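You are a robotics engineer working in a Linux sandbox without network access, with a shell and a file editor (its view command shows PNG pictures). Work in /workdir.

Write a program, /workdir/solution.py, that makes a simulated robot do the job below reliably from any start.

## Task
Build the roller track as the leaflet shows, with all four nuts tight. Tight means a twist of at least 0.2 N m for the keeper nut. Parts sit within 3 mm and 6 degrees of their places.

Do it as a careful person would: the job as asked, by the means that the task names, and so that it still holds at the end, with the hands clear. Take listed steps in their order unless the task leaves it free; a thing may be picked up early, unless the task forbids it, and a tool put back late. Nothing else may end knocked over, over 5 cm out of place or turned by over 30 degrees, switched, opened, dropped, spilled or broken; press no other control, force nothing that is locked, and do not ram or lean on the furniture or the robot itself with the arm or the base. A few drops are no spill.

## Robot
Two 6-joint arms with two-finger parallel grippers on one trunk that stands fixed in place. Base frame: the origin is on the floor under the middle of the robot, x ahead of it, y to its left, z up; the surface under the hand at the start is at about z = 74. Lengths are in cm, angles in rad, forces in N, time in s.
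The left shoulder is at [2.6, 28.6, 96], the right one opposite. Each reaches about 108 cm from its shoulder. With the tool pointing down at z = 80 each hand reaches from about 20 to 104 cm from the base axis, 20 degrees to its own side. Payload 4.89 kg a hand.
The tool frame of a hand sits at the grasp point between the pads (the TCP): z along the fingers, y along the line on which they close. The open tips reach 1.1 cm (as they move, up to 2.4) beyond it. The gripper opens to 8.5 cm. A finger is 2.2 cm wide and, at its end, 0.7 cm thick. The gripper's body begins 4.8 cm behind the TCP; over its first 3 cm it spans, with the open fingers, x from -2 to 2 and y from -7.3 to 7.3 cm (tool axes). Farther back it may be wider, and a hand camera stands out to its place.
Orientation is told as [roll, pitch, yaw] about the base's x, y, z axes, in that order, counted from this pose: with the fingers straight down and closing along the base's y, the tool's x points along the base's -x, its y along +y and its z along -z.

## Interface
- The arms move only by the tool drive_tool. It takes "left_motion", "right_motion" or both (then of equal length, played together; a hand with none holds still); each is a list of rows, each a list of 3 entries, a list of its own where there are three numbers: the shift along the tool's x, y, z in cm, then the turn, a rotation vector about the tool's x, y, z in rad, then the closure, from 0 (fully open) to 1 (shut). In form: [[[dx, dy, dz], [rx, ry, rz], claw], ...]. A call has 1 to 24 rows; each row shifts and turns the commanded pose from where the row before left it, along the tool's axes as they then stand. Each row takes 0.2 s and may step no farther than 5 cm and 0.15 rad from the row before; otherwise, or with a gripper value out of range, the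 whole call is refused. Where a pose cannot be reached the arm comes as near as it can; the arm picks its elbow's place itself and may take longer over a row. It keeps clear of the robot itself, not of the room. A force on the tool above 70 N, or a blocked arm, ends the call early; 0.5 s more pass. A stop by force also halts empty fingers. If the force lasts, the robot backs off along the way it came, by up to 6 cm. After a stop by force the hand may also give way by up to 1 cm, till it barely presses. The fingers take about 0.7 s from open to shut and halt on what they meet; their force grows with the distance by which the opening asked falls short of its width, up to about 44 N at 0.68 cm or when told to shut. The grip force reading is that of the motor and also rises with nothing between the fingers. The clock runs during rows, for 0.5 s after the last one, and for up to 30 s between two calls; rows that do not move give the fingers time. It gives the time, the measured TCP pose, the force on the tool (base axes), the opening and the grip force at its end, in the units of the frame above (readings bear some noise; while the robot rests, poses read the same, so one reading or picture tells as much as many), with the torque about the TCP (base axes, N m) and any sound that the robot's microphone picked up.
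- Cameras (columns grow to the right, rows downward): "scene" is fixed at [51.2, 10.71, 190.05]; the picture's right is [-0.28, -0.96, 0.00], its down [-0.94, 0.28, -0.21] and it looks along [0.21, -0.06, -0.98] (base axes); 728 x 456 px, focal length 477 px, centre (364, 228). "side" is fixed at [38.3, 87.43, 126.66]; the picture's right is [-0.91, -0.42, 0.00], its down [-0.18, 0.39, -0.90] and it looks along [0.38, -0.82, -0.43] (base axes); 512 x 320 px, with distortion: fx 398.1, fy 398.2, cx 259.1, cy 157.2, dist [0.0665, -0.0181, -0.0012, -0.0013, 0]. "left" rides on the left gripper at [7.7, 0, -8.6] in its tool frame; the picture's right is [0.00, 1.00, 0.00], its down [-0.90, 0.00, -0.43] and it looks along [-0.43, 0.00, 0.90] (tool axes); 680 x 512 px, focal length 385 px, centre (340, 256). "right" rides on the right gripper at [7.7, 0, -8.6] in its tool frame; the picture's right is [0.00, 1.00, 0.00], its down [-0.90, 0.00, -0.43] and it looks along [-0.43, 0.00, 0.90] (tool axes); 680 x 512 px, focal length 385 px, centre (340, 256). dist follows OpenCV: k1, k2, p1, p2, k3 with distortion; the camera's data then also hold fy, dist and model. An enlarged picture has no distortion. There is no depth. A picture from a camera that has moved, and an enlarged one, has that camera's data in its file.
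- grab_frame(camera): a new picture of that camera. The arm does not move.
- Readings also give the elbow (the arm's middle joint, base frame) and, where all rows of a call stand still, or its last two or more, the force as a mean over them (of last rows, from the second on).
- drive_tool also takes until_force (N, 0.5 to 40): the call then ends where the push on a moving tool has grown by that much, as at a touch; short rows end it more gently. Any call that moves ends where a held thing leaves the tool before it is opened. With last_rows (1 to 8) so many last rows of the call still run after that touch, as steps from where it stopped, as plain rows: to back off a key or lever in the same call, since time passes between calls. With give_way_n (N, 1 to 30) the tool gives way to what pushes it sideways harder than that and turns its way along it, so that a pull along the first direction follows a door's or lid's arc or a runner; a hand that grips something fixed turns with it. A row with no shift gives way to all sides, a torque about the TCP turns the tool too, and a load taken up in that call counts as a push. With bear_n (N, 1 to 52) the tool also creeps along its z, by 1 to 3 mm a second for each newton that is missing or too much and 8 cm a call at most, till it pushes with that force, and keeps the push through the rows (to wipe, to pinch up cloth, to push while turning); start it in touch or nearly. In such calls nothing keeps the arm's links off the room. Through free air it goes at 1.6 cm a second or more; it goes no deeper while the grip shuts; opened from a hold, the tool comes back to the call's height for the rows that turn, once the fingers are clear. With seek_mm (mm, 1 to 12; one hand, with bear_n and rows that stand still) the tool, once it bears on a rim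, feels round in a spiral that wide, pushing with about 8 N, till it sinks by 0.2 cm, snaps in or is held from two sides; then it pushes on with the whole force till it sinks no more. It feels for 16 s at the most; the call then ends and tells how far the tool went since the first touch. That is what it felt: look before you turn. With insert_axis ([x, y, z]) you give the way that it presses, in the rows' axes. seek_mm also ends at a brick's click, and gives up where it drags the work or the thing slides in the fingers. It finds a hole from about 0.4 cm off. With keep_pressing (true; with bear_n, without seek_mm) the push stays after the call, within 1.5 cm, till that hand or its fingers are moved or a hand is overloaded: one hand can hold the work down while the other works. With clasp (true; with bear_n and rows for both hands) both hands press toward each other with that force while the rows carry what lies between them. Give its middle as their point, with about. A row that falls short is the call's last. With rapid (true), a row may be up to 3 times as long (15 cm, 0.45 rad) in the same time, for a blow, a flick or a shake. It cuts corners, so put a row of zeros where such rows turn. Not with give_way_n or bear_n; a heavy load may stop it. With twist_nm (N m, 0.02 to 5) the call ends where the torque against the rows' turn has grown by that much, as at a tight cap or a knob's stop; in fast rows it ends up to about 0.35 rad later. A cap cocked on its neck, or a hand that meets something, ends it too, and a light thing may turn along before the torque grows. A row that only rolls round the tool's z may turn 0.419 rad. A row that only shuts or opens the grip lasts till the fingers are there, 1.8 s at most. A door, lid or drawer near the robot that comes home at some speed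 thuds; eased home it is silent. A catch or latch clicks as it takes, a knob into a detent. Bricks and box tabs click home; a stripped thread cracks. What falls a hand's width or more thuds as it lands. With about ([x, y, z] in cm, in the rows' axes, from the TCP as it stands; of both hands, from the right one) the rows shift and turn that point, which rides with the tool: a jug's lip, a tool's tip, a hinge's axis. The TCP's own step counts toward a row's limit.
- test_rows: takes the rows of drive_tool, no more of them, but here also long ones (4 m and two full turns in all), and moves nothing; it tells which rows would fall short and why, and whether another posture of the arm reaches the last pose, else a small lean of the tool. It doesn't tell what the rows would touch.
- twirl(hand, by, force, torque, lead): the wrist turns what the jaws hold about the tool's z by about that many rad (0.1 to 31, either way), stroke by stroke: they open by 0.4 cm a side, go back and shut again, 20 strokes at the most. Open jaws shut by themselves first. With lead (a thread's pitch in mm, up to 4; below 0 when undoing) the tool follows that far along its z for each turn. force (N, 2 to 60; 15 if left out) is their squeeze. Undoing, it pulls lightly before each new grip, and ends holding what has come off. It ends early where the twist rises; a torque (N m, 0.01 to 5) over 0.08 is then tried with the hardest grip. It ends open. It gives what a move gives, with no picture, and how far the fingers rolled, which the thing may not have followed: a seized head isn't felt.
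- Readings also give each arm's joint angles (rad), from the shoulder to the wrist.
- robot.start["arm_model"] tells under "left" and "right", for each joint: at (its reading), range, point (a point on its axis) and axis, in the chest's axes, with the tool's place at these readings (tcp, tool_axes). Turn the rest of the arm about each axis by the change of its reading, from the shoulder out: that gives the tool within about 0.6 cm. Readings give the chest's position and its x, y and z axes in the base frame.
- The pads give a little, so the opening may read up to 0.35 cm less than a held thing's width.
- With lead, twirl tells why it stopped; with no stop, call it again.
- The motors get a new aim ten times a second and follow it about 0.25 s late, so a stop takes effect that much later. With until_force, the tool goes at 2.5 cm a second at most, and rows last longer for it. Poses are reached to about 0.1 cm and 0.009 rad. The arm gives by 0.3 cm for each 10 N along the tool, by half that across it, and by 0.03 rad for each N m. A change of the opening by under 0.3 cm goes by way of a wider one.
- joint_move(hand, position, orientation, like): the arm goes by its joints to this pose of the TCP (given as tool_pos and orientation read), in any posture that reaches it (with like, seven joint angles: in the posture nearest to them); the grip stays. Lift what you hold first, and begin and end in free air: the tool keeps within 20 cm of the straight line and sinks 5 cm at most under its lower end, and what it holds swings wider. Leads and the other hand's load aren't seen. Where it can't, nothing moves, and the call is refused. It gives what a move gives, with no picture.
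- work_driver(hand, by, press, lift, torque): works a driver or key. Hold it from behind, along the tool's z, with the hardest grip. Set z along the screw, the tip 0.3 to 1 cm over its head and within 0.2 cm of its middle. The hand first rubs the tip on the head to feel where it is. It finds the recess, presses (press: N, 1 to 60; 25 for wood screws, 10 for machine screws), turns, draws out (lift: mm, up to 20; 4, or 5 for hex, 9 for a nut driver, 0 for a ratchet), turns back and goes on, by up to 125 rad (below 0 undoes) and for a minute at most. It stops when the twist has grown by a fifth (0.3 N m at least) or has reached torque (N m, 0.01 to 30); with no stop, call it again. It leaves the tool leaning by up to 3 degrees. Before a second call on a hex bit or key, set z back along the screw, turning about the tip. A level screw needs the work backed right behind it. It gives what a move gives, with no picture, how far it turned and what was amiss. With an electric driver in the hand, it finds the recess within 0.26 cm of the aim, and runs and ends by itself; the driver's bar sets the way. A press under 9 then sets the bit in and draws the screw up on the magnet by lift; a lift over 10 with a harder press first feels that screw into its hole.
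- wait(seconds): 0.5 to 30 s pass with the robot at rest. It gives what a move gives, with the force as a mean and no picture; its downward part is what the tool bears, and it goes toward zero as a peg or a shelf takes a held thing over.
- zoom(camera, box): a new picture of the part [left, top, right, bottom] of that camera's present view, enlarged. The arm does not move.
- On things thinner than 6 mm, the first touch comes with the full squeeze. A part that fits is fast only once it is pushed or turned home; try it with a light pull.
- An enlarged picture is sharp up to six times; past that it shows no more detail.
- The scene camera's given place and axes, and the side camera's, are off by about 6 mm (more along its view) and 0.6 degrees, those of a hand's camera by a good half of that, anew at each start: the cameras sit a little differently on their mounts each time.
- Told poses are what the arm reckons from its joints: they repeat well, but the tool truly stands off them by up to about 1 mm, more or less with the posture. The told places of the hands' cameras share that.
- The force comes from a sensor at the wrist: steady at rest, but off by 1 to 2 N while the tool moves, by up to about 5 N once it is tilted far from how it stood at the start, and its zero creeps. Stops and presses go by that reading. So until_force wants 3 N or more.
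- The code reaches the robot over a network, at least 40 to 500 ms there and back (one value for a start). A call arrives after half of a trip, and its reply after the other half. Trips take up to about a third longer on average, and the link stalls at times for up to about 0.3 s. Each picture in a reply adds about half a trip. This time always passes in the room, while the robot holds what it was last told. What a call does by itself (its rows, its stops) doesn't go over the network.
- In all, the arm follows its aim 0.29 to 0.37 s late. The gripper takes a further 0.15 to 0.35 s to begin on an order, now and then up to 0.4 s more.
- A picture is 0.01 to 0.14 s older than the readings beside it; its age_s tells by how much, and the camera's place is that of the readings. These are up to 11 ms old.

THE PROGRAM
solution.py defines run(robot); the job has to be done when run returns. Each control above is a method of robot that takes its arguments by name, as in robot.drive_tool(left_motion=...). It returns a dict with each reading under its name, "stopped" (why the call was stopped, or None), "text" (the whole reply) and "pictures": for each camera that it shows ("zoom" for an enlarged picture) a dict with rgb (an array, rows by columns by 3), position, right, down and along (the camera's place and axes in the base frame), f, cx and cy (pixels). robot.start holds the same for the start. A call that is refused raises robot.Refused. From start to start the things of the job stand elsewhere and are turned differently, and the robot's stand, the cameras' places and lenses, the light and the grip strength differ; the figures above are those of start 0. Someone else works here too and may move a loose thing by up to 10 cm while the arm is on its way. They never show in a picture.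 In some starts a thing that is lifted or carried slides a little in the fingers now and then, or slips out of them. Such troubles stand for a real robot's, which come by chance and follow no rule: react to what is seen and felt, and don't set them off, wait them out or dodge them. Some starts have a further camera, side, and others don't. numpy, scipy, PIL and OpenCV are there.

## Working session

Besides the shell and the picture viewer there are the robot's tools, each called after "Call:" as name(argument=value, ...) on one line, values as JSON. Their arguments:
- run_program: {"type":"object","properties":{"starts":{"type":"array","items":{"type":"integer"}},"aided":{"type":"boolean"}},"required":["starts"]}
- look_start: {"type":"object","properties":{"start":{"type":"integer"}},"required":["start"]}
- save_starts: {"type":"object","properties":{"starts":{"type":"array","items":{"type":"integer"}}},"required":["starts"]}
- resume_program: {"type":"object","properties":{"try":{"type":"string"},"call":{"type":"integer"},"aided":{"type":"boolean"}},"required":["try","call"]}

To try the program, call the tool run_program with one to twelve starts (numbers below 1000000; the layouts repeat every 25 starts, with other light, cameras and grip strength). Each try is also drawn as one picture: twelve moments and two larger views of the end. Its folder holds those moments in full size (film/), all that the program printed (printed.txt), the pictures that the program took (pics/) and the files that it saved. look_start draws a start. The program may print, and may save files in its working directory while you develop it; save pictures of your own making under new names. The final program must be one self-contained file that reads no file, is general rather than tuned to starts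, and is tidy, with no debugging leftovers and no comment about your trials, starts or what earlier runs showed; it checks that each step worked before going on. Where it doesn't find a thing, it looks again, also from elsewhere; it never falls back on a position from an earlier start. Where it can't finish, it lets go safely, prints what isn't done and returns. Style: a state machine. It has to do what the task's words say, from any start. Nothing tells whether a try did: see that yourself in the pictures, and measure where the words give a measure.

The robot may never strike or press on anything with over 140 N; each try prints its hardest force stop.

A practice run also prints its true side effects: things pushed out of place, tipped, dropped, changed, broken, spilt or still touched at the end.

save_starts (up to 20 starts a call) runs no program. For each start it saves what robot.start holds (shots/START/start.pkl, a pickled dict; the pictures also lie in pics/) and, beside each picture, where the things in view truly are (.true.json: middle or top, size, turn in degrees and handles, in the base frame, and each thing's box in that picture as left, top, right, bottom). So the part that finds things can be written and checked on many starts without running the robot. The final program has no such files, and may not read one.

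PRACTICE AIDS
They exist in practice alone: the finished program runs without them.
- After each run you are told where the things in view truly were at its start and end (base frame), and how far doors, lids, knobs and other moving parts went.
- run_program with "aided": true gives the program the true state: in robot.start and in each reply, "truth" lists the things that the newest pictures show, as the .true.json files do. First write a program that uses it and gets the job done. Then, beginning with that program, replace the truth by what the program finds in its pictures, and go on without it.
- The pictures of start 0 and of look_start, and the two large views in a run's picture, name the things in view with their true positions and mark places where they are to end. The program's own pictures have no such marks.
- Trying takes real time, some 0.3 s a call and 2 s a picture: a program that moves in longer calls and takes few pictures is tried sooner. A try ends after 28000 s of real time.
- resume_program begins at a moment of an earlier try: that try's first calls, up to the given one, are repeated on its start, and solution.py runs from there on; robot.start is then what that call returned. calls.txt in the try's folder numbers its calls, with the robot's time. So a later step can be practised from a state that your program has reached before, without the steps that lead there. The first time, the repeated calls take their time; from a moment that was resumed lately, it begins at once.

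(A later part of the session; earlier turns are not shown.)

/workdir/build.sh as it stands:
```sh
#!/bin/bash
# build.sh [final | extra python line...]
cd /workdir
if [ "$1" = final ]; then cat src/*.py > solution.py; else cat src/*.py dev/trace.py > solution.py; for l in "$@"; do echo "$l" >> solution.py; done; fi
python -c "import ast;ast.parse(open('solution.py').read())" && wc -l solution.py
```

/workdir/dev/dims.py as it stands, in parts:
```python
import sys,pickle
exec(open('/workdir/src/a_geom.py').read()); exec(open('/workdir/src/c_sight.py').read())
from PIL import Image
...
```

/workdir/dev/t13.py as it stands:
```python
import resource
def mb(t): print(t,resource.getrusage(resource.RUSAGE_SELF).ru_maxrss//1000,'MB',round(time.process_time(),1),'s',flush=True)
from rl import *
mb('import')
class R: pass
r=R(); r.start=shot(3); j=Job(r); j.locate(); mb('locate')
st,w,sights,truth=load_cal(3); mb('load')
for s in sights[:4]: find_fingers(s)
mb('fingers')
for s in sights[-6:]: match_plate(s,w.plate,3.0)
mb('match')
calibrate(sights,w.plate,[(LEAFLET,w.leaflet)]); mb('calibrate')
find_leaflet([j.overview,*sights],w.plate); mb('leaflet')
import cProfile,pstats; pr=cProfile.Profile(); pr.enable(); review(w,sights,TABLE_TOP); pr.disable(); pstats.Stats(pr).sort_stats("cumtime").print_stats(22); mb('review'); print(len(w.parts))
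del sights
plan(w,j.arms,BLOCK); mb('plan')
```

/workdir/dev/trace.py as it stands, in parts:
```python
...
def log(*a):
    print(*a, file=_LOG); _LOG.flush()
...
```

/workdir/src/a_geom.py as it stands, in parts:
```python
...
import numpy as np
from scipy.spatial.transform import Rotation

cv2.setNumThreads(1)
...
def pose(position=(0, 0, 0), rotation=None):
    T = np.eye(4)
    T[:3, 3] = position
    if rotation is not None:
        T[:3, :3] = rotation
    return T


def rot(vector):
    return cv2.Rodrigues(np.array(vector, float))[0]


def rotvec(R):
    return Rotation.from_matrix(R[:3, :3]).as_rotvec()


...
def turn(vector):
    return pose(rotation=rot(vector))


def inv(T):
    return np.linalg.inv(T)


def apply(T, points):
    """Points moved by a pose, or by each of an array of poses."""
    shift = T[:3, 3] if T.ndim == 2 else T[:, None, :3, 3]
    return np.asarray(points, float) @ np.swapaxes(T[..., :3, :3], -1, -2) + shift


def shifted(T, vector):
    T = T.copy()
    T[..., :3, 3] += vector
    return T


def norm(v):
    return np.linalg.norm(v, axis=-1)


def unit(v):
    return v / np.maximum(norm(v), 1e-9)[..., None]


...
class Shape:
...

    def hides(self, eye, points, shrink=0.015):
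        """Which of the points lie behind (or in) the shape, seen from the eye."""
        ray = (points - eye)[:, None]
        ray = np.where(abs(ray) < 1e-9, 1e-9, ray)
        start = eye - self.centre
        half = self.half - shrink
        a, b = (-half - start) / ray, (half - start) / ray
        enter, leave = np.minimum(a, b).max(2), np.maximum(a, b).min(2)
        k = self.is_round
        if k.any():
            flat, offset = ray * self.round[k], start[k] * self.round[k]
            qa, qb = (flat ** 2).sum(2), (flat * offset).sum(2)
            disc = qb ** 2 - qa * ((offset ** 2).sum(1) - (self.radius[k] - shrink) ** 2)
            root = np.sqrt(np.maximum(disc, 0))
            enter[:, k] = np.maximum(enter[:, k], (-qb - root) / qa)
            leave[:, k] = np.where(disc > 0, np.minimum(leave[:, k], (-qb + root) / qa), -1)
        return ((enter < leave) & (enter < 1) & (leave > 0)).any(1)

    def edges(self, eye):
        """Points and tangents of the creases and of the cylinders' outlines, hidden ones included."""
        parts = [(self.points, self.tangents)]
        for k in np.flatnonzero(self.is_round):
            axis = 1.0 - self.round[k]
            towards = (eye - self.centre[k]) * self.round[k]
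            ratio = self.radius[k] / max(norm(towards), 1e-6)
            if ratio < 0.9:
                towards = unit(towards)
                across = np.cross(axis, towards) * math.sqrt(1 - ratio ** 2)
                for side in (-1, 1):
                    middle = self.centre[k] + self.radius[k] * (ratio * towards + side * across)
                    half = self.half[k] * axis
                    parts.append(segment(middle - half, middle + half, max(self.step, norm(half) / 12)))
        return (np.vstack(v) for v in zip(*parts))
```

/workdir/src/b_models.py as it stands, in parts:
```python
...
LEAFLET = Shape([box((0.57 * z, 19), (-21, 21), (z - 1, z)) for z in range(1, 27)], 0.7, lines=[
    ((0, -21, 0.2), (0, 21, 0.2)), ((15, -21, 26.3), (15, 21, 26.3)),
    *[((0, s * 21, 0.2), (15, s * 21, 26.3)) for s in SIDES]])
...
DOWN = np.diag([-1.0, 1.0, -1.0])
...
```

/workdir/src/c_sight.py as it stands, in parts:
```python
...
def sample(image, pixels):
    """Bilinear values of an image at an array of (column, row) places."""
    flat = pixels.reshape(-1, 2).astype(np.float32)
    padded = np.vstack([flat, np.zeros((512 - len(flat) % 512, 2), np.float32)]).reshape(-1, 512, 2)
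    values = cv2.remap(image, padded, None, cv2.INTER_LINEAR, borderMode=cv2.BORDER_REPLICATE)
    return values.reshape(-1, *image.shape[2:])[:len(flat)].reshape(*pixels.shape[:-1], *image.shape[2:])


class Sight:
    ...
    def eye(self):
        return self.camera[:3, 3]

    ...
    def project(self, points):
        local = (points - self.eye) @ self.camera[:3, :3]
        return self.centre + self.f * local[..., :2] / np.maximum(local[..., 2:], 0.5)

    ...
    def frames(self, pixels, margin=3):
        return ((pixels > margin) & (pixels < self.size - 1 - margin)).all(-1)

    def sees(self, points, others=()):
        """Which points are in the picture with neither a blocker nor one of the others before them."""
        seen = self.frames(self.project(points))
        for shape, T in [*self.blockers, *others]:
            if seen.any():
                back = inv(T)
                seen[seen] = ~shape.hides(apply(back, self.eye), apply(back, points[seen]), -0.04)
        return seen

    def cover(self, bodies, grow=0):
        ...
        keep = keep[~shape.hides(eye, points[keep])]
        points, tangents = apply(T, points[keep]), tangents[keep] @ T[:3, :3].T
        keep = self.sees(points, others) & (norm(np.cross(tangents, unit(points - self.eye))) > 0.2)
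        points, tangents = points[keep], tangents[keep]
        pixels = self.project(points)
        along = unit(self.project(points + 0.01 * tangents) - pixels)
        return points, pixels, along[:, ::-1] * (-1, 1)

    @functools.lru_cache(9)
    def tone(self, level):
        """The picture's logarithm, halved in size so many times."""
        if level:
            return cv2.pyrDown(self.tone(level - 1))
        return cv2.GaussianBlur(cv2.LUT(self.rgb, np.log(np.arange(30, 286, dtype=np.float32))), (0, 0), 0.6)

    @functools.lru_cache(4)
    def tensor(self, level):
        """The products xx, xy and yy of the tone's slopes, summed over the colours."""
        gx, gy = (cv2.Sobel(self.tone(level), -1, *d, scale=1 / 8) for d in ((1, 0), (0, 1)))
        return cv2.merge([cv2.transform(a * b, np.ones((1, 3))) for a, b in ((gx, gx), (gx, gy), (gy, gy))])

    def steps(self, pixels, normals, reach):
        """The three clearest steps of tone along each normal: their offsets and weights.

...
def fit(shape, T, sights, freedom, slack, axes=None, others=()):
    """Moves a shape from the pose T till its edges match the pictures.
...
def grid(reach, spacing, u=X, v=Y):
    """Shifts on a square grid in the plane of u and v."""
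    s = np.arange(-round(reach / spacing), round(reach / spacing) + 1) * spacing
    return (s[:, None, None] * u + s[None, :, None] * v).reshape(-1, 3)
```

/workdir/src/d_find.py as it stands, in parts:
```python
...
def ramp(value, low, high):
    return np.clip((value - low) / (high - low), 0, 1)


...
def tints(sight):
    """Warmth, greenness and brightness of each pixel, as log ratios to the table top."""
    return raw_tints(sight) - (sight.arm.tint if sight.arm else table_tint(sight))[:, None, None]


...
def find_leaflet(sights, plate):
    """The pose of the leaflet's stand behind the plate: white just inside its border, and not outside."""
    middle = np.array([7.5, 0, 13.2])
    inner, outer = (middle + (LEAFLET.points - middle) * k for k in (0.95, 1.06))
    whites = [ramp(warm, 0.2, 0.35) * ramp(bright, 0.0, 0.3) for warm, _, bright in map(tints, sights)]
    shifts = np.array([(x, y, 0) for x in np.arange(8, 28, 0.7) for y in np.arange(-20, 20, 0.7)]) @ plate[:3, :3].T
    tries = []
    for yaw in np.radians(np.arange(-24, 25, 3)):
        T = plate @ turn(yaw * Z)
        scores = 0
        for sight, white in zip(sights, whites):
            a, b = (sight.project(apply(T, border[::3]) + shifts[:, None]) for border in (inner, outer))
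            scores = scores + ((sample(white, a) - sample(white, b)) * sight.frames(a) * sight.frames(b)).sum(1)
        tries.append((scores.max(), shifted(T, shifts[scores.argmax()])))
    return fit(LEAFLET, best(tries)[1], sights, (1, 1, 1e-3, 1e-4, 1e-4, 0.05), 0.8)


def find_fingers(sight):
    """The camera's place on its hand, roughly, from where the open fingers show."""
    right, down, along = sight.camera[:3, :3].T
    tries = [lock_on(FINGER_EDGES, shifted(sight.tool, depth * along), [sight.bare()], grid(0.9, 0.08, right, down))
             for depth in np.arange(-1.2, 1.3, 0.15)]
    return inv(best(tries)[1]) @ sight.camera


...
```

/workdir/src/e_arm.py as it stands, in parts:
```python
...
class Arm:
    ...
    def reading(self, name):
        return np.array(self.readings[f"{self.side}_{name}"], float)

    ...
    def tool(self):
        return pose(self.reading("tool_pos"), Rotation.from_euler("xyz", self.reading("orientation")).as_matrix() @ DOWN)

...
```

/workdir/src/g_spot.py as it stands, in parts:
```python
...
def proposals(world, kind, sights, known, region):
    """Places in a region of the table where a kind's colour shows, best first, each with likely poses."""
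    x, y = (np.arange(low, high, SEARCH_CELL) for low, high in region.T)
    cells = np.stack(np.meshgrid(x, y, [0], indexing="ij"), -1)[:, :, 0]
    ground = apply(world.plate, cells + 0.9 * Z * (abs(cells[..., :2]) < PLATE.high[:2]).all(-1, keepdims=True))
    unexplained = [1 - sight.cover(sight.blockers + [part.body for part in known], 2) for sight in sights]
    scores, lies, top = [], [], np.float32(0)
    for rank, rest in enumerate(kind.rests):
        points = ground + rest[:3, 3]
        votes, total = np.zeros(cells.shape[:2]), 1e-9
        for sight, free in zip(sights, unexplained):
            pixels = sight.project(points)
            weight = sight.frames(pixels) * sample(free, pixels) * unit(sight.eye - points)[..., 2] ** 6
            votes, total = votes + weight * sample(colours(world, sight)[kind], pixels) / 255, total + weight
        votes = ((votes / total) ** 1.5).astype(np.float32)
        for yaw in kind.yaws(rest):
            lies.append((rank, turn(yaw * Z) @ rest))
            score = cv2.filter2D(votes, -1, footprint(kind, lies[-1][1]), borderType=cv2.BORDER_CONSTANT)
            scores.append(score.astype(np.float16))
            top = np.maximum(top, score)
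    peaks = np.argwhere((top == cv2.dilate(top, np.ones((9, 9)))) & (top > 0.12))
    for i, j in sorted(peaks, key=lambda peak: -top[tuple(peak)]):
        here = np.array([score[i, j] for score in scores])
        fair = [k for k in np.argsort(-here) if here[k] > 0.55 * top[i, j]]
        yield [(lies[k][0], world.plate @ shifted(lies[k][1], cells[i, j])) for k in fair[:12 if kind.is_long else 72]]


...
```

```bash
cd /workdir && python - <<'EOF'
s=open('src/a_geom.py').read()
s=s.replace("from scipy.spatial.transform import Rotation\n","")
s=s.replace("    return Rotation.from_matrix(R[:3, :3]).as_rotvec()","    return cv2.Rodrigues(np.array(R[:3, :3], float))[0].ravel()")
s=s.replace("    return np.linalg.norm(v, axis=-1)","    return np.sqrt(np.einsum(\"...i,...i\", v, v))")
a=s.index('    def hides('); b=s.index('    def edges(')
s=s[:a]+'''    def hides(self, eye, points, shrink=0.015):
        """Which of the points lie behind (or in) the shape, seen from the eye."""
        ray = (points - eye).T[:, None]
        ray = np.where(abs(ray) < 1e-9, 1e-9, ray)
        start, half = (eye - self.centre).T[..., None], (self.half - shrink).T[..., None]
        middle, spread = -start / ray, half / abs(ray)
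        enter, leave = (middle - spread).max(0), (middle + spread).min(0)
        k = self.is_round
        if k.any():
            flat, offset = ray * self.round[k].T[..., None], start[:, k] * self.round[k].T[..., None]
            qa, qb = (flat ** 2).sum(0), (flat * offset).sum(0)
            disc = qb ** 2 - qa * ((offset ** 2).sum(0) - (self.radius[k, None] - shrink) ** 2)
            root = np.sqrt(np.maximum(disc, 0))
            enter[k] = np.maximum(enter[k], (-qb - root) / qa)
            leave[k] = np.where(disc > 0, np.minimum(leave[k], (-qb + root) / qa), -1)
        return ((enter < leave) & (enter < 1) & (leave > 0)).any(0)

'''+s[b:]
open('src/a_geom.py','w').write(s)

s=open('src/e_arm.py').read()
s=s.replace('''        return pose(self.reading("tool_pos"), Rotation.from_euler("xyz", self.reading("orientation")).as_matrix() @ DOWN)''','''        roll, pitch, yaw = self.reading("orientation")
        return pose(self.reading("tool_pos"), rot(yaw * Z) @ rot(pitch * Y) @ rot(roll * X) @ DOWN)''')
open('src/e_arm.py','w').write(s)

s=open('src/c_sight.py').read()
s=s.replace('''        for shape, T in [*self.blockers, *others]:
            if seen.any():
                back = inv(T)
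                seen[seen] = ~shape.hides(apply(back, self.eye), apply(back, points[seen]), -0.04)
        return seen
''','''        rays = unit(points - self.eye)
        for shape, T in [*self.blockers, *others]:
            towards = T[:3, 3] - self.eye
            near = seen & (towards @ towards - (rays @ towards) ** 2 < (shape.reach + 0.1) ** 2)
            if near.any():
                seen[near] = ~shape.hides(-towards @ T[:3, :3], (points[near] - T[:3, 3]) @ T[:3, :3], -0.04)
        return seen
''')
s=s.replace("@functools.lru_cache(9)","@functools.lru_cache(7)").replace("@functools.lru_cache(4)","@functools.lru_cache(3)")
open('src/c_sight.py','w').write(s)

s=open('src/d_find.py').read()
a=s.index('    whites = ['); b=s.index('def find_fingers')
s=s[:a]+'''    shifts = np.array([(x, y, 0) for x in np.arange(8, 28, 0.7) for y in np.arange(-20, 20, 0.7)]) @ plate[:3, :3].T
    turned = [plate @ turn(yaw * Z) for yaw in np.radians(np.arange(-24, 25, 3))]
    sights = [sight for sight in sights if sight.frames(sight.project(apply(plate, middle + 15 * X + grid(15, 5)))).any()]
    scores = np.zeros((len(turned), len(shifts)))
    for sight in sights:
        warm, _, bright = tints(sight)
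        white = ramp(warm, 0.2, 0.35) * ramp(bright, 0.0, 0.3)
        for row, T in zip(scores, turned):
            a, b = (sight.project(apply(T, border[::3]) + shifts[:, None]) for border in (inner, outer))
            row += ((sample(white, a) - sample(white, b)) * sight.frames(a) * sight.frames(b)).sum(1)
    i, j = np.unravel_index(scores.argmax(), scores.shape)
    return fit(LEAFLET, shifted(turned[i], shifts[j]), sights, (1, 1, 1e-3, 1e-4, 1e-4, 0.05), 0.8)


'''+s[b:]
open('src/d_find.py','w').write(s)

s=open('src/c_sight.py').read()
s=s.replace("        return ((pixels > margin) & (pixels < self.size - 1 - margin)).all(-1)","""        inside = (pixels > margin) & (pixels < self.size - 1 - margin)
        return inside[..., 0] & inside[..., 1]""")
open('src/c_sight.py','w').write(s)
s=open('src/g_spot.py').read()
s=s.replace("scores.append(score.astype(np.float16))","scores.append(cv2.convertScaleAbs(np.maximum(score, 0), alpha=255))")
s=s.replace("here = np.array([score[i, j] for score in scores])","here = np.array([score[i, j] for score in scores]) / 255")
open('src/g_spot.py','w').write(s)
EOF
grep -n Rotation src/*.py dev/trace.py; cd dev; sed -i 's/print_stats(22)/print_stats(14)/; s/^find_leaflet(\[j.overview,\*sights\],w.plate);/print(find_leaflet([j.overview,*sights],w.plate)[:2,3],w.leaflet[:2,3]);/' t13.py;  OPENBLAS_NUM_THREADS=1 timeout 300 python t13.py | cut -c1-130 | grep -v "^$"
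```

```text
import 61 MB 0.7 s
locate 101 MB 1.8 s
load 113 MB 2.0 s
fingers 132 MB 2.9 s
match 132 MB 3.6 s
calibrate 163 MB 5.2 s
[103.024  -8.176] [104.101  -9.078]
leaflet 163 MB 8.7 s
         3653248 function calls (3653221 primitive calls) in 28.029 seconds
   Ordered by: cumulative time
   List reduced from 274 to 14 due to restriction <14>
   ncalls  tottime  percall  cumtime  percall filename:lineno(function)
        1    0.000    0.000   28.029   28.029 /workdir/src/g_spot.py:204(review)
        6    0.002    0.000   24.722    4.120 /workdir/src/g_spot.py:124(spot)
       32    0.012    0.000   18.452    0.577 /workdir/src/g_spot.py:105(examine)
     3806    0.328    0.000   12.630    0.003 /workdir/src/c_sight.py:78(outline)
     5212    0.897    0.000   11.003    0.002 /workdir/src/c_sight.py:57(sees)
    21002    3.587    0.000   10.595    0.001 /workdir/src/a_geom.py:155(hides)
      194    0.060    0.000   10.564    0.054 /workdir/src/c_sight.py:160(fit)
      158    0.010    0.000    8.745    0.055 /workdir/src/g_spot.py:78(refit)
   179370    7.656    0.000    7.656    0.000 {method 'reduce' of 'numpy.ufunc' objects}
       67    0.802    0.012    6.223    0.093 /workdir/src/g_spot.py:43(proposals)
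      809    0.353    0.000    5.434    0.007 /workdir/src/c_sight.py:194(lock_on)
      194    0.016    0.000    4.039    0.021 /workdir/src/g_spot.py:91(credibility)
    25305    0.025    0.000    3.519    0.000 {method 'max' of 'numpy.ndarray' objects}
review 234 MB 36.7 s
18
plan 234 MB 38.3 s
```

```bash
cd /workdir && python - <<'EOF'
s=open('src/a_geom.py').read()
s=s.replace("ray = (points - eye).T[:, None]","ray = (points - eye).T.copy()[:, None]")
s=s.replace("start, half = (eye - self.centre).T[..., None], (self.half - shrink).T[..., None]","start, half, rounded = (v.T.copy()[..., None] for v in (eye - self.centre, self.half - shrink, self.round))")
s=s.replace("flat, offset = ray * self.round[k].T[..., None], start[:, k] * self.round[k].T[..., None]","flat, offset = ray * rounded.compress(k, 1), (start * rounded).compress(k, 1)")
open('src/a_geom.py','w').write(s)
EOF
cd dev; sed -i 's/print_stats(14)/print_stats(8)/' t13.py;  OPENBLAS_NUM_THREADS=1 timeout 300 python t13.py | cut -c1-130 | grep -v "^$" | tail -12; cd ..; cat >> dev/trace.py <<'EOF'
    import resource; log('MB', resource.getrusage(resource.RUSAGE_SELF).ru_maxrss // 1000, 'cpu', time.process_time())
EOF
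./build.sh; rm -rf runs/008_*
```

```text
   ncalls  tottime  percall  cumtime  percall filename:lineno(function)
        1    0.000    0.000   29.371   29.371 /workdir/src/g_spot.py:204(review)
        6    0.003    0.001   26.711    4.452 /workdir/src/g_spot.py:124(spot)
       32    0.016    0.000   17.305    0.541 /workdir/src/g_spot.py:105(examine)
       67    1.139    0.017    9.340    0.139 /workdir/src/g_spot.py:43(proposals)
      194    0.083    0.000    9.196    0.047 /workdir/src/c_sight.py:160(fit)
     3806    0.458    0.000    8.554    0.002 /workdir/src/c_sight.py:78(outline)
      158    0.014    0.000    7.826    0.050 /workdir/src/g_spot.py:78(refit)
      809    0.447    0.001    5.779    0.007 /workdir/src/c_sight.py:194(lock_on)
review 233 MB 40.0 s
18
plan 233 MB 42.6 s
1959 solution.py
```

Call:
run_program(starts=[25,27,28,29,36,37,39,42,43,44], aided=true)

```text
start 25: the program ran to its end; ended at 1474 s after 395 calls; force stops 0; side effects: none; picture: runs/009_start25/film.png
truly, at the start (base frame, cm): bearing block middle [83.3, -38.3, 75.1], turned -164.0 degrees; bearing block middle [69.1, -29.4, 75.1], turned -44.0 degrees; bearing block middle [89.8, -23.5, 75.1], turned -9.0 degrees; bearing block middle [70.7, -38.3, 75.1], turned -17.0 degrees; bearing block middle [77.9, -46.4, 75.1], turned 50.0 degrees; bearing block middle [89.2, -36.6, 75.1], turned 63.0 degrees; track roller middle [73.1, 14.2, 75.9], turned 168.0 degrees; track roller middle [86.5, 32.9, 76.7], turned -90.0 degrees; track roller middle [84.5, 44.6, 75.9], turned -107.0 degrees; keeper bar middle [66.7, -7.4, 74.5], turned -62.0 degrees; guide roller middle [70.6, 26.2, 76.0], turned 70.0 degrees; keeper bar middle [97.4,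 -8.0, 74.5], turned -99.0 degrees; guide roller middle [62.6, 13.7, 76.0], turned 169.0 degrees; length stop middle [75.6, -29.2, 77.7], turned -175.0 degrees; keeper nut middle [80.3, -28.7, 74.8], turned -48.0 degrees; keeper nut middle [84.4, -23.2, 74.8], turned 75.0 degrees
truly, at the end (base frame, cm): bearing block middle [78.6, 7.5, 77.9], turned -90.0 degrees; bearing block middle [91.4, 7.5, 77.9], turned -90.0 degrees; bearing block middle [91.4, -7.5, 77.9], turned -90.0 degrees; bearing block middle [78.6, 0.0, 77.9], turned -90.0 degrees; bearing block middle [78.6, -7.5, 77.9], turned 90.0 degrees; bearing block middle [91.4, 0.0, 77.9], turned 90.0 degrees; track roller middle [85.0, -7.5, 78.4], turned 90.0 degrees; track roller middle [85.1, 7.5, 78.4], turned 90.0 degrees; track roller middle [85.1, 0.0, 78.4], turned -90.0 degrees; keeper bar middle [91.3, 0.1, 79.5], turned 90.0 degrees; guide roller middle [88.4, 16.5, 80.0], turned -19.0 degrees; keeper bar middle [78.6, 0.0, 79.5], turned -90.0 degrees; guide roller middle [81.6, 16.5, 80.0], turned 94.0 degrees; length stop middle [85.0, -16.2, 78.7], turned -89.0 degrees; keeper nut middle [91.4, -12.0, 80.7], turned -133.0 degrees; keeper nut middle [78.6, 12.0, 80.7], turned 133.0 degrees
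347 track roller: it slipped out of the fingers; 520 keeper bar: it slipped out of the fingers
clock 1473.6 calls 395 placed 18

start 27: the program ran to its end; ended at 2281 s after 896 calls; force stops 8, the hardest at 70 N; side effects: none; picture: runs/009_start27/film.png
truly, at the start (base frame, cm): bearing block middle [69.4, -45.3, 75.1], turned 145.0 degrees; bearing block middle [88.2, -37.3, 75.1], turned 82.0 degrees; bearing block middle [87.0, -27.5, 75.1], turned 73.0 degrees; bearing block middle [79.2, -47.7, 75.1], turned 75.0 degrees; bearing block middle [107.5, -26.3, 75.1], turned 35.0 degrees; bearing block middle [69.8, -28.6, 75.1], turned -84.0 degrees; track roller middle [69.8, 26.1, 75.9], turned -74.0 degrees; track roller middle [86.5, 32.9, 76.7], turned -90.0 degrees; track roller middle [87.5, 44.8, 76.1], turned 94.0 degrees; keeper bar middle [66.8, 3.5, 74.5], turned -88.0 degrees; guide roller middle [61.7, -4.4, 76.0], turned 89.0 degrees; keeper bar middle [73.9, 6.7, 74.5], turned 90.0 degrees; guide roller middle [95.2, 23.2, 76.0], turned 121.0 degrees; length stop middle [100.5, -8.6, 77.7], turned 7.0 degrees; keeper nut middle [99.8, -34.4, 74.8], turned 118.0 degrees; keeper nut middle [100.9, -23.4, 74.8], turned 9.0 degrees
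truly, at the end (base frame, cm): bearing block middle [78.6, -7.5, 77.9], turned 90.0 degrees; bearing block middle [91.4, 0.0, 77.9], turned 90.0 degrees; bearing block middle [91.4, 7.5, 77.9], turned 90.0 degrees; bearing block middle [91.4, -7.5, 77.9], turned 90.0 degrees; bearing block middle [78.6, 0.0, 77.9], turned 90.0 degrees; bearing block middle [78.6, 7.5, 77.9], turned -90.0 degrees; track roller middle [84.9, -7.6, 78.4], turned -90.0 degrees; track roller middle [84.9, 0.0, 78.4], turned -90.0 degrees; track roller middle [85.0, 7.5, 78.4], turned 90.0 degrees; keeper bar middle [91.4, -0.1, 79.5], turned -90.0 degrees; guide roller middle [61.7, -4.4, 76.0], turned 89.0 degrees; keeper bar middle [78.7, -0.1, 79.5], turned 90.0 degrees; guide roller middle [95.2, 23.2, 76.0], turned 121.0 degrees; length stop middle [100.5, -8.6, 77.7], turned 7.0 degrees; keeper nut middle [91.4, -12.0, 80.7], turned 38.0 degrees; keeper nut middle [78.6, -12.0, 80.7], turned 12.0 degrees
Not done: 1 of the keeper bars not in place.
Not done: 2 of the guide rollers not in place.
Not done: 1 of the length stops not in place.
137 bearing block: the fingers missed it; 320 bearing block: to be taken afresh; 491 keeper bar: to be taken afresh; 587 keeper bar: no longer in its place; 1384 keeper bar: no longer in its place; 1402 keeper bar: to be taken afresh; 1404 keeper bar: it slipped out of the fingers; 1432 keeper bar: it slipped out of the fingers; 1462 keeper bar: it slipped out of the fingers; 1490 keeper bar: it slipped out of the fingers; 1518 keeper bar: it slipped out of the fingers; 1547 keeper bar: it slipp
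clock 2280.7 calls 896 placed 14

start 28: the program ran to its end; ended at 1826 s after 527 calls; force stops 1, the hardest at 70 N; side effects: none; picture: runs/009_start28/film.png
truly, at the start (base frame, cm): bearing block middle [97.2, -21.6, 75.1], turned 149.0 degrees; bearing block middle [80.0, -26.0, 75.1], turned 112.0 degrees; bearing block middle [72.8, -37.8, 75.1], turned 1.0 degrees; bearing block middle [69.0, -14.1, 75.1], turned -95.0 degrees; bearing block middle [76.0, -42.3, 75.1], turned -160.0 degrees; bearing block middle [74.1, -25.5, 75.1], turned -115.0 degrees; track roller middle [95.0, 24.2, 75.9], turned -51.0 degrees; track roller middle [78.1, 32.9, 76.3], turned -88.0 degrees; track roller middle [70.5, 49.1, 75.9], turned -162.0 degrees; keeper bar middle [65.5, 0.0, 74.5], turned -90.0 degrees; guide roller middle [65.6, 25.5, 76.0], turned -142.0 degrees; keeper bar middle [73.0, -0.6, 74.5], turned -92.0 degrees; guide roller middle [75.2, 23.8, 76.0], turned 179.0 degrees; length stop middle [83.7, -50.2, 77.7], turned 90.0 degrees; keeper nut middle [91.1, -34.4, 74.8], turned 71.0 degrees; keeper nut middle [85.3, -44.3, 74.8], turned 44.0 degrees
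truly, at the end (base frame, cm): bearing block middle [78.6, 0.0, 77.9], turned 90.0 degrees; bearing block middle [91.4, -7.5, 77.9], turned 90.0 degrees; bearing block middle [78.6, 7.5, 77.9], turned 90.0 degrees; bearing block middle [91.4, 0.0, 77.9], turned -90.0 degrees; bearing block middle [78.6, -7.5, 77.9], turned -90.0 degrees; bearing block middle [91.4, 7.5, 77.9], turned -90.0 degrees; track roller middle [85.0, -7.5, 78.4], turned -90.0 degrees; track roller middle [85.0, 7.4, 78.4], turned -90.0 degrees; track roller middle [85.1, 0.0, 78.4], turned 90.0 degrees; keeper bar middle [91.4, 0.1, 79.5], turned -90.0 degrees; guide roller middle [81.6, 16.5, 80.0], turned 129.0 degrees; keeper bar middle [78.6, 0.0, 79.5], turned -90.0 degrees; guide roller middle [88.4, 16.5, 80.0], turned 90.0 degrees; length stop middle [85.0, -16.2, 78.7], turned 90.0 degrees; keeper nut middle [91.4, -12.0, 80.7], turned -4.0 degrees; keeper nut middle [78.6, -12.0, 80.7], turned 32.0 degrees
1500 keeper bar: no longer in its place; 1515 keeper bar: no longer in its place; 1546 keeper bar: it slipped out of the fingers; 1579 keeper bar: to be taken afresh; 1581 keeper bar: it slipped out of the fingers; 1618 keeper bar: it slipped out of the fingers; 1651 keeper bar: it slipped out of the fingers; 1684 keeper bar: it slipped out of the fingers; 1717 keeper bar: it slipped out of the fingers; 1774 length stop: to be taken afresh
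clock 1825.4 calls 527 placed 18

start 29: the program ran to its end; ended at 660 s after 261 calls; force stops 0; side effects: none; picture: runs/009_start29/film.png
truly, at the start (base frame, cm): bearing block middle [38.1, -62.6, 75.1], turned 23.0 degrees; bearing block middle [52.6, -83.6, 75.1], turned 28.0 degrees; bearing block middle [46.7, -79.1, 75.1], turned 26.0 degrees; bearing block middle [31.6, -82.4, 75.1], turned -15.0 degrees; bearing block middle [41.1, -67.9, 75.1], turned -34.0 degrees; bearing block middle [33.7, -74.6, 75.1], turned -92.0 degrees; track roller middle [93.9, -42.9, 75.9], turned 50.0 degrees; track roller middle [102.0, -33.5, 75.9], turned -68.0 degrees; track roller middle [84.5, -16.8, 75.9], turned -87.0 degrees; keeper bar middle [50.9, -43.4, 74.5], turned -132.0 degrees; guide roller middle [66.1, -29.4, 76.0], turned 99.0 degrees; keeper bar middle [57.5, -45.4, 74.5], turned -137.0 degrees; guide roller middle [70.8, -24.0, 76.0], turned -147.0 degrees; length stop middle [46.2, -65.1, 77.7], turned -100.0 degrees; keeper nut middle [38.8, -55.2, 74.8], turned -180.0 degrees; keeper nut middle [30.8, -70.4, 74.8], turned -154.0 degrees
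truly, at the end (base frame, cm): bearing block middle [66.4, -62.8, 77.9], turned 45.0 degrees; bearing block middle [62.7, -48.4, 77.9], turned 45.0 degrees; bearing block middle [49.5, -76.1, 74.8], turned 44.0 degrees; bearing block middle [57.4, -53.8, 77.9], turned 45.0 degrees; bearing block middle [77.0, -52.2, 77.9], turned 45.0 degrees; bearing block middle [68.0, -43.2, 77.9], turned -136.0 degrees; track roller middle [93.9, -42.9, 75.9], turned 50.0 degrees; track roller middle [102.0, -33.5, 75.9], turned -68.0 degrees; track roller middle [84.5, -16.8, 75.9], turned -87.0 degrees; keeper bar middle [50.9, -43.4, 74.5], turned -132.0 degrees; guide roller middle [66.1, -29.4, 76.0], turned 99.0 degrees; keeper bar middle [53.5, -51.0, 74.5], turned -143.0 degrees; guide roller middle [70.8, -24.0, 76.0], turned -147.0 degrees; length stop middle [46.2, -65.1, 77.7], turned -100.0 degrees; keeper nut middle [38.8, -55.2, 74.8], turned -180.0 degrees; keeper nut middle [30.8, -70.4, 74.8], turned -154.0 degrees
Not done: 1 of the bearing blocks not in place.
Not done: 3 of the track rollers not in place.
Not done: 2 of the keeper bars not in place.
Not done: 4 of the keeper nuts not in place.
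Not done: 2 of the guide rollers not in place.
Not done: 1 of the length stops not in place.
135 keeper bar: it slipped out of the fingers; 248 bearing block: it slipped out of the fingers; 280 bearing block: it slipped out of the fingers; 344 bearing block: the fingers missed it
clock 659.8 calls 261 placed 5

start 36: the program ran to its end; ended at 1515 s after 427 calls; force stops 0; side effects: none; picture: runs/009_start36/film.png
truly, at the start (base frame, cm): bearing block middle [68.9, -32.4, 75.1], turned 31.0 degrees; bearing block middle [83.7, -28.3, 75.1], turned -109.0 degrees; bearing block middle [66.8, -44.6, 75.1], turned 170.0 degrees; bearing block middle [88.2, -44.9, 75.1], turned -120.0 degrees; bearing block middle [98.7, -16.0, 75.1], turned 153.0 degrees; bearing block middle [70.7, -17.5, 75.1], turned 170.0 degrees; track roller middle [70.5, 45.2, 75.9], turned -43.0 degrees; track roller middle [86.5, 13.5, 76.9], turned 19.0 degrees; track roller middle [94.4, 46.9, 75.9], turned -71.0 degrees; keeper bar middle [66.0, 4.6, 74.5], turned 105.0 degrees; guide roller middle [106.8, 34.3, 76.0], turned -79.0 degrees; keeper bar middle [73.3, 16.7, 74.5], turned -88.0 degrees; guide roller middle [75.9, 34.3, 76.0], turned -106.0 degrees; length stop middle [93.0, -22.1, 77.7], turned 68.0 degrees; keeper nut middle [102.5, -34.5, 74.8], turned -4.0 degrees; keeper nut middle [75.7, -28.4, 74.8], turned -14.0 degrees
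truly, at the end (base frame, cm): bearing block middle [91.4, -7.5, 77.9], turned 90.0 degrees; bearing block middle [91.4, 0.0, 77.9], turned -90.0 degrees; bearing block middle [78.6, -7.5, 77.9], turned -90.0 degrees; bearing block middle [78.6, 7.5, 77.9], turned -90.0 degrees; bearing block middle [78.6, 0.0, 77.9], turned 90.0 degrees; bearing block middle [91.4, 7.5, 77.9], turned -90.0 degrees; track roller middle [85.1, 0.0, 78.4], turned -90.0 degrees; track roller middle [85.1, 7.5, 78.4], turned 90.0 degrees; track roller middle [85.0, -7.5, 78.4], turned -90.0 degrees; keeper bar middle [78.6, 0.1, 79.5], turned 90.0 degrees; guide roller middle [81.6, 16.5, 80.0], turned -76.0 degrees; keeper bar middle [91.4, -0.1, 79.5], turned -90.0 degrees; guide roller middle [88.4, 16.5, 80.0], turned 164.0 degrees; length stop middle [85.0, -16.2, 78.7], turned 90.0 degrees; keeper nut middle [91.4, 12.0, 80.7], turned 54.0 degrees; keeper nut middle [91.4, -12.0, 80.7], turned 161.0 degrees
179 bearing block: no way to it; 527 keeper bar: it slipped out of the fingers; 582 keeper bar: no longer in its place
clock 1515.3 calls 427 placed 18

start 37: the program ran to its end; ended at 2894 s after 981 calls; force stops 17, the hardest at 70 N; side effects: none; picture: runs/009_start37/film.png
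truly, at the start (base frame, cm): bearing block middle [98.6, 2.0, 75.1], turned -117.0 degrees; bearing block middle [80.8, -42.1, 75.1], turned 32.0 degrees; bearing block middle [88.4, -23.0, 75.1], turned -104.0 degrees; bearing block middle [74.7, -46.4, 75.1], turned 30.0 degrees; bearing block middle [99.5, -36.8, 75.1], turned 70.0 degrees; bearing block middle [72.3, -39.3, 75.1], turned 150.0 degrees; track roller middle [72.6, 15.5, 76.4], turned -83.0 degrees; track roller middle [73.7, 33.8, 75.9], turned 166.0 degrees; track roller middle [85.4, 16.1, 76.9], turned -14.0 degrees; keeper bar middle [64.7, -5.3, 74.5], turned 81.0 degrees; guide roller middle [66.3, 33.5, 76.0], turned -145.0 degrees; keeper bar middle [71.5, 0.0, 74.5], turned -90.0 degrees; guide roller middle [65.8, 25.4, 76.0], turned 57.0 degrees; length stop middle [82.5, -23.6, 77.7], turned -143.0 degrees; keeper nut middle [89.6, -47.7, 74.8], turned -113.0 degrees; keeper nut middle [77.5, -29.1, 74.8], turned 143.0 degrees
truly, at the end (base frame, cm): bearing block middle [78.6, -7.5, 77.9], turned -90.0 degrees; bearing block middle [91.4, 0.0, 77.9], turned 90.0 degrees; bearing block middle [78.6, 0.0, 77.9], turned 90.0 degrees; bearing block middle [78.6, 7.5, 77.9], turned 90.0 degrees; bearing block middle [91.4, 7.5, 77.9], turned 90.0 degrees; bearing block middle [91.4, -7.5, 77.9], turned 90.0 degrees; track roller middle [84.9, -7.5, 78.4], turned -90.0 degrees; track roller middle [84.9, 0.0, 78.4], turned 90.0 degrees; track roller middle [85.0, 7.5, 78.4], turned -90.0 degrees; keeper bar middle [78.6, 0.1, 79.5], turned 90.0 degrees; guide roller middle [81.6, 16.5, 80.0], turned 125.0 degrees; keeper bar middle [91.4, 0.0, 79.5], turned -90.0 degrees; guide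 roller middle [88.4, 16.6, 80.0], turned -33.0 degrees; length stop middle [82.5, -23.6, 77.7], turned -143.0 degrees; keeper nut middle [78.6, -12.0, 80.7], turned -84.0 degrees; keeper nut middle [78.6, 12.0, 80.7], turned -140.0 degrees
Not done: 1 of the keeper bars not in place.
Not done: 1 of the length stops not in place.
176 bearing block: the fingers missed it; 880 keeper nut: it slipped out of the fingers; 1572 keeper bar: no longer in its place; 1609 keeper bar: it slipped out of the fingers; 1643 keeper bar: to be taken afresh; 1646 keeper bar: it slipped out of the fingers; 1686 keeper bar: to be taken afresh; 1689 keeper bar: it slipped out of the fingers; 1725 keeper bar: to be taken afresh; 1728 keeper bar: it slipped out of the fingers; 1759 keeper bar: it slipped out of the fingers; 1792 keeper bar: to
clock 2893.6 calls 981 placed 16

start 39: the program ran to its end; ended at 895 s after 408 calls; force stops 0; side effects: none; picture: runs/009_start39/film.png
truly, at the start (base frame, cm): bearing block middle [78.3, -40.7, 75.1], turned 133.0 degrees; bearing block middle [83.2, -49.9, 75.1], turned 157.0 degrees; bearing block middle [79.1, -45.4, 75.1], turned -148.0 degrees; bearing block middle [85.6, -36.0, 75.1], turned -110.0 degrees; bearing block middle [62.6, -33.3, 75.1], turned 154.0 degrees; bearing block middle [64.4, -41.6, 75.1], turned -14.0 degrees; track roller middle [64.6, 11.7, 75.9], turned -8.0 degrees; track roller middle [86.5, 22.9, 76.7], turned -90.0 degrees; track roller middle [77.2, 15.7, 75.9], turned -110.0 degrees; keeper bar middle [73.4, 0.5, 74.5], turned -92.0 degrees; guide roller middle [64.8, 24.4, 76.0], turned -169.0 degrees; keeper bar middle [65.2, -14.0, 74.5], turned 86.0 degrees; guide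 roller middle [82.1, 38.2, 76.0], turned -162.0 degrees; length stop middle [75.9, -34.0, 77.7], turned 114.0 degrees; keeper nut middle [106.9, -31.9, 74.8], turned -115.0 degrees; keeper nut middle [98.7, -30.5, 74.8], turned 15.0 degrees
truly, at the end (base frame, cm): bearing block middle [91.4, -17.5, 77.9], turned 90.0 degrees; bearing block middle [78.6, -10.0, 77.9], turned 90.0 degrees; bearing block middle [91.4, -10.0, 77.9], turned -90.0 degrees; bearing block middle [91.4, -2.5, 77.9], turned -90.0 degrees; bearing block middle [78.6, -2.5, 77.9], turned 90.0 degrees; bearing block middle [78.6, -17.5, 77.9], turned -90.0 degrees; track roller middle [85.1, -17.5, 78.4], turned -90.0 degrees; track roller middle [84.8, -2.5, 78.4], turned -90.0 degrees; track roller middle [84.9, -10.0, 78.4], turned 90.0 degrees; keeper bar middle [75.2, 0.5, 74.5], turned -95.0 degrees; guide roller middle [64.8, 24.4, 76.0], turned -169.0 degrees; keeper bar middle [78.7, -10.0, 79.5], turned -90.0 degrees; guide roller middle [82.1, 38.2, 76.0], turned -162.0 degrees; length stop middle [75.9, -34.0, 77.7], turned 114.0 degrees; keeper nut middle [106.9, -31.9, 74.8], turned -115.0 degrees; keeper nut middle [98.7, -30.5, 74.8], turned 15.0 degrees
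Not done: 1 of the keeper bars not in place.
Not done: 4 of the keeper nuts not in place.
Not done: 2 of the guide rollers not in place.
Not done: 1 of the length stops not in place.
457 keeper bar: it slipped out of the fingers; 570 keeper bar: to be taken afresh; 646 keeper bar: to be taken afresh; 648 keeper bar: put down where the hand was
clock 894.9 calls 408 placed 10

start 42: the program ran to its end; ended at 2473 s after 583 calls; force stops 0; side effects: none; picture: runs/009_start42/film.png
truly, at the start (base frame, cm): bearing block middle [75.0, -15.2, 75.1], turned -126.0 degrees; bearing block middle [74.2, -40.9, 75.1], turned 27.0 degrees; bearing block middle [79.5, -41.9, 75.1], turned -149.0 degrees; bearing block middle [74.8, -2.1, 75.1], turned -174.0 degrees; bearing block middle [76.8, -60.9, 75.1], turned 94.0 degrees; bearing block middle [66.9, -46.8, 75.1], turned -56.0 degrees; track roller middle [84.9, -6.4, 76.9], turned -20.0 degrees; track roller middle [72.1, 29.2, 75.9], turned 0.0 degrees; track roller middle [94.2, 40.3, 75.9], turned 77.0 degrees; keeper bar middle [65.5, -10.0, 74.5], turned -90.0 degrees; guide roller middle [76.3, 16.7, 76.0], turned 78.0 degrees; keeper bar middle [70.6, -20.1, 74.5], turned -92.0 degrees; guide roller middle [97.2, 10.8, 76.0], turned 99.0 degrees; length stop middle [99.3, -32.4, 77.7], turned 156.0 degrees; keeper nut middle [61.0, -6.2, 74.8], turned -172.0 degrees; keeper nut middle [78.8, -52.2, 74.8], turned -37.0 degrees
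truly, at the end (base frame, cm): bearing block middle [78.6, -10.0, 77.9], turned -90.0 degrees; bearing block middle [91.4, -10.0, 77.9], turned 91.0 degrees; bearing block middle [91.4, -2.5, 77.9], turned -90.0 degrees; bearing block middle [78.6, -17.5, 77.9], turned -90.0 degrees; bearing block middle [78.6, -2.5, 77.9], turned 90.0 degrees; bearing block middle [91.4, -17.5, 77.9], turned -90.0 degrees; track roller middle [85.0, -17.4, 78.4], turned -90.0 degrees; track roller middle [85.1, -2.4, 78.4], turned -90.0 degrees; track roller middle [85.0, -10.0, 78.4], turned 90.0 degrees; keeper bar middle [78.6, -10.0, 79.5], turned -90.0 degrees; guide roller middle [88.4, 6.5, 80.0], turned 3.0 degrees; keeper bar middle [91.4, -10.1, 79.5], turned -90.0 degrees; guide roller middle [81.6, 6.5, 80.0], turned 153.0 degrees; length stop middle [85.0, -26.2, 78.7], turned -90.0 degrees; keeper nut middle [91.4, 2.0, 80.7], turned 128.0 degrees; keeper nut middle [78.6, -22.0, 80.7], turned -3.0 degrees
711 keeper nut: it didn't get tight; 793 keeper nut: it didn't get tight; 888 keeper nut: it didn't get tight; 1588 keeper nut: no longer in its place; 1631 keeper nut: no longer in its place; 1674 keeper nut: no longer in its place; 1716 keeper nut: no longer in its place; 1758 keeper nut: no longer in its place; 1801 keeper nut: no longer in its place; 1843 keeper nut: no longer in its place; 1885 keeper nut: no longer in its place; 1927 keeper nut: no longer in its place; 1970 keeper nut: no 
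clock 2473.4 calls 583 placed 18

start 43: the program ran to its end; ended at 1427 s after 423 calls; force stops 0; side effects: none; picture: runs/009_start43/film.png
truly, at the start (base frame, cm): bearing block middle [96.1, 8.2, 75.1], turned 138.0 degrees; bearing block middle [84.1, -34.2, 75.1], turned -75.0 degrees; bearing block middle [70.3, -14.0, 75.1], turned 11.0 degrees; bearing block middle [90.9, -32.9, 75.1], turned -176.0 degrees; bearing block middle [67.5, -26.4, 75.1], turned -105.0 degrees; bearing block middle [99.6, -47.4, 75.1], turned 167.0 degrees; track roller middle [84.6, 15.8, 76.9], turned -168.0 degrees; track roller middle [77.2, 50.0, 75.9], turned 107.0 degrees; track roller middle [96.9, 25.4, 75.9], turned -169.0 degrees; keeper bar middle [64.9, 3.3, 74.5], turned -79.0 degrees; guide roller middle [71.6, 22.4, 76.0], turned 24.0 degrees; keeper bar middle [72.2, 4.0, 74.5], turned -93.0 degrees; guide roller middle [72.7, 30.0, 76.0], turned 62.0 degrees; length stop middle [100.3, -24.1, 77.7], turned -170.0 degrees; keeper nut middle [77.5, -50.4, 74.8], turned 91.0 degrees; keeper nut middle [72.6, -21.8, 74.8], turned -69.0 degrees
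truly, at the end (base frame, cm): bearing block middle [91.4, -7.5, 77.9], turned -90.0 degrees; bearing block middle [91.4, 7.5, 77.9], turned 90.0 degrees; bearing block middle [78.6, -7.5, 77.9], turned -90.0 degrees; bearing block middle [78.6, 7.5, 77.9], turned -90.0 degrees; bearing block middle [78.6, 0.0, 77.9], turned -90.0 degrees; track roller middle [85.0, 7.5, 78.4], turned -90.0 degrees; track roller middle [85.1, -7.5, 78.4], turned 90.0 degrees; track roller middle [85.1, 0.0, 78.4], turned -90.0 degrees; keeper bar middle [78.6, 0.1, 79.5], turned -90.0 degrees; guide roller middle [88.4, 16.5, 80.0], turned -66.0 degrees; keeper bar middle [91.3, 0.1, 79.5], turned -90.0 degrees; guide roller middle [81.6, 16.5, 80.0], turned -27.0 degrees; length stop middle [85.0, -16.2, 78.7], turned -90.0 degrees; keeper nut middle [78.6, -12.0, 80.7], turned 128.0 degrees; keeper nut middle [91.4, 12.0, 80.7], turned -53.0 degrees; keeper nut middle [78.6, 12.0, 80.7], turned 174.0 degrees
254 bearing block: the fingers missed it; 283 bearing block: to be taken afresh; 1397 keeper bar: no longer in its place
clock 1426.7 calls 423 placed 18

start 44: the program ran to its end; ended at 3952 s after 814 calls; force stops 0; side effects: none; picture: runs/009_start44/film.png
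truly, at the start (base frame, cm): bearing block middle [97.7, -28.7, 75.1], turned 18.0 degrees; bearing block middle [86.2, -50.8, 75.1], turned 1.0 degrees; bearing block middle [66.5, -55.5, 75.1], turned 173.0 degrees; bearing block middle [103.3, -38.4, 75.1], turned -69.0 degrees; bearing block middle [86.9, -45.0, 75.1], turned -116.0 degrees; bearing block middle [65.4, -50.6, 75.1], turned -158.0 degrees; track roller middle [97.9, -0.2, 75.9], turned 23.0 degrees; track roller middle [81.3, 22.7, 76.6], turned 107.0 degrees; track roller middle [75.4, 39.0, 75.9], turned 100.0 degrees; keeper bar middle [64.2, -6.1, 74.5], turned -83.0 degrees; guide roller middle [75.6, 2.5, 76.0], turned 132.0 degrees; keeper bar middle [71.6, -14.9, 74.5], turned 96.0 degrees; guide roller middle [75.0, 12.3, 76.0], turned 76.0 degrees; length stop middle [67.9, -40.4, 77.7], turned 89.0 degrees; keeper nut middle [76.1, -39.5, 74.8], turned 136.0 degrees; keeper nut middle [68.0, -33.1, 74.8], turned -88.0 degrees
truly, at the end (base frame, cm): bearing block middle [78.6, -10.0, 77.9], turned 90.0 degrees; bearing block middle [91.4, -10.0, 77.9], turned 90.0 degrees; bearing block middle [91.4, -17.5, 77.9], turned -90.0 degrees; bearing block middle [78.6, -17.5, 77.9], turned -90.0 degrees; bearing block middle [91.4, -2.5, 77.9], turned -90.0 degrees; bearing block middle [78.6, -2.5, 77.9], turned -90.0 degrees; track roller middle [84.9, -2.5, 78.4], turned -90.0 degrees; track roller middle [85.0, -17.5, 78.4], turned 90.0 degrees; track roller middle [85.0, -10.0, 78.4], turned 90.0 degrees; keeper bar middle [78.7, -9.9, 79.5], turned -90.0 degrees; guide roller middle [81.6, 6.5, 80.0], turned -138.0 degrees; keeper bar middle [91.5, -9.9, 79.5], turned 90.0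 degrees; guide roller middle [88.4, 6.5, 80.0], turned 1.0 degrees; length stop middle [85.0, -26.2, 78.7], turned 90.0 degrees; keeper nut middle [91.4, -22.0, 80.7], turned 89.0 degrees; keeper nut middle [78.6, 2.0, 80.7], turned -170.0 degrees
1416 keeper nut: it didn't get tight; 1681 keeper nut: no longer in its place; 1734 keeper nut: no longer in its place; 1790 keeper nut: no longer in its place; 1844 keeper nut: no longer in its place; 1905 keeper nut: no longer in its place; 1975 keeper nut: no longer in its place; 2047 keeper nut: no longer in its place; 2118 keeper nut: no longer in its place; 2191 keeper nut: no longer in its place; 2274 keeper nut: no longer in its place; 2369 keeper nut: no longer in its place; 2453 keeper
clock 3952.3 calls 814 placed 18
```

```bash
cd /workdir; awk '{if($2>m)m=$2} END{print "peak used MB",m}' /tmp/mem.txt; tail -qn1 runs/009_*/trace.txt | tr '\n' ';'; echo; for s in 27 28 36 37 43 42 44; do echo "== $s"; grep -B1 "no longer" runs/009_start$s/trace.txt | grep seat | head -3; done; echo; grep -h "seat keeper bar" runs/009_*/trace.txt | awk '$5>0.56' | cut -c21- | shuf -n 24 --random-source=solution.py | tr '\n' '|'
```

```text
peak used MB 2243
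MB 237 cpu 125.121654403;MB 234 cpu 184.516150463;MB 232 cpu 119.503735931;MB 235 cpu 94.881922422;MB 230 cpu 115.025307029;MB 245 cpu 209.000209131;MB 249 cpu 108.590425528;MB 246 cpu 133.628008278;MB 228 cpu 109.229538421;MB 236 cpu 167.64326602;
== 27
    seat keeper bar 1 0.92 [0.05, -0.03, -0.35]
    seat keeper bar 0 0.9 [-0.0, 0.01, 0.3]
== 28
    seat keeper bar 1 0.86 [0.07, 0.07, -0.5]
    seat keeper bar 0 0.96 [-0.01, -0.02, -0.27]
== 36
    seat keeper bar 1 0.77 [0.06, 0.07, -0.46]
== 37
    seat keeper bar 0 0.94 [0.0, 0.06, -0.27]
== 43
    seat keeper bar 1 0.96 [-0.02, 0.02, -0.4]
== 42
    seat keeper nut 1 0.37 [-0.01, -0.02, -0.0]
    seat keeper nut 1 0.37 [-0.0, 0.03, 0.02]
    seat keeper nut 1 0.37 [-0.02, 0.01, 0.02]
== 44
    seat keeper nut 1 0.44 [0.0, -0.02, 0.02]
    seat keeper nut 1 0.43 [0.0, -0.0, 0.01]
    seat keeper nut 1 0.44 [0.01, -0.01, 0.03]

0 0.96 [-0.04, -0.01, 0.41]|0 0.83 [-0.01, -0.03, 0.02]|0 0.97 [-0.02, -0.0, 0.41]|0 0.99 [-0.02, 0.0, -0.01]|0 0.96 [-0.06, -0.01, 0.58]|1 0.83 [-0.03, -0.0, -0.01]|1 0.94 [-0.0, 0.01, -0.09]|1 0.77 [0.06, 0.07, -0.46]|0 0.97 [0.08, -0.01, 0.13]|0 0.95 [-0.07, 0.03, 0.64]|1 0.82 [0.06, -0.09, -0.1]|0 0.99 [0.01, 0.02, 0.06]|1 0.84 [-0.1, 0.07, 0.02]|1 0.75 [-0.01, -0.04, -0.08]|0 0.96 [-0.05, 0.0, 0.54]|0 0.93 [-0.05, 0.01, 0.65]|1 0.99 [0.05, 0.02, 0.18]|0 0.97 [0.06, 0.04, 0.18]|0 0.99 [-0.02, -0.03, 0.08]|0 0.9 [-0.04, -0.0, 0.51]|0 0.94 [0.0, 0.06, -0.27]|0 0.96 [-0.03, -0.0, 0.49]|0 0.94 [-0.07, 0.0, 0.65]|0 0.99 [-0.0, -0.02, 0.09]|
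```

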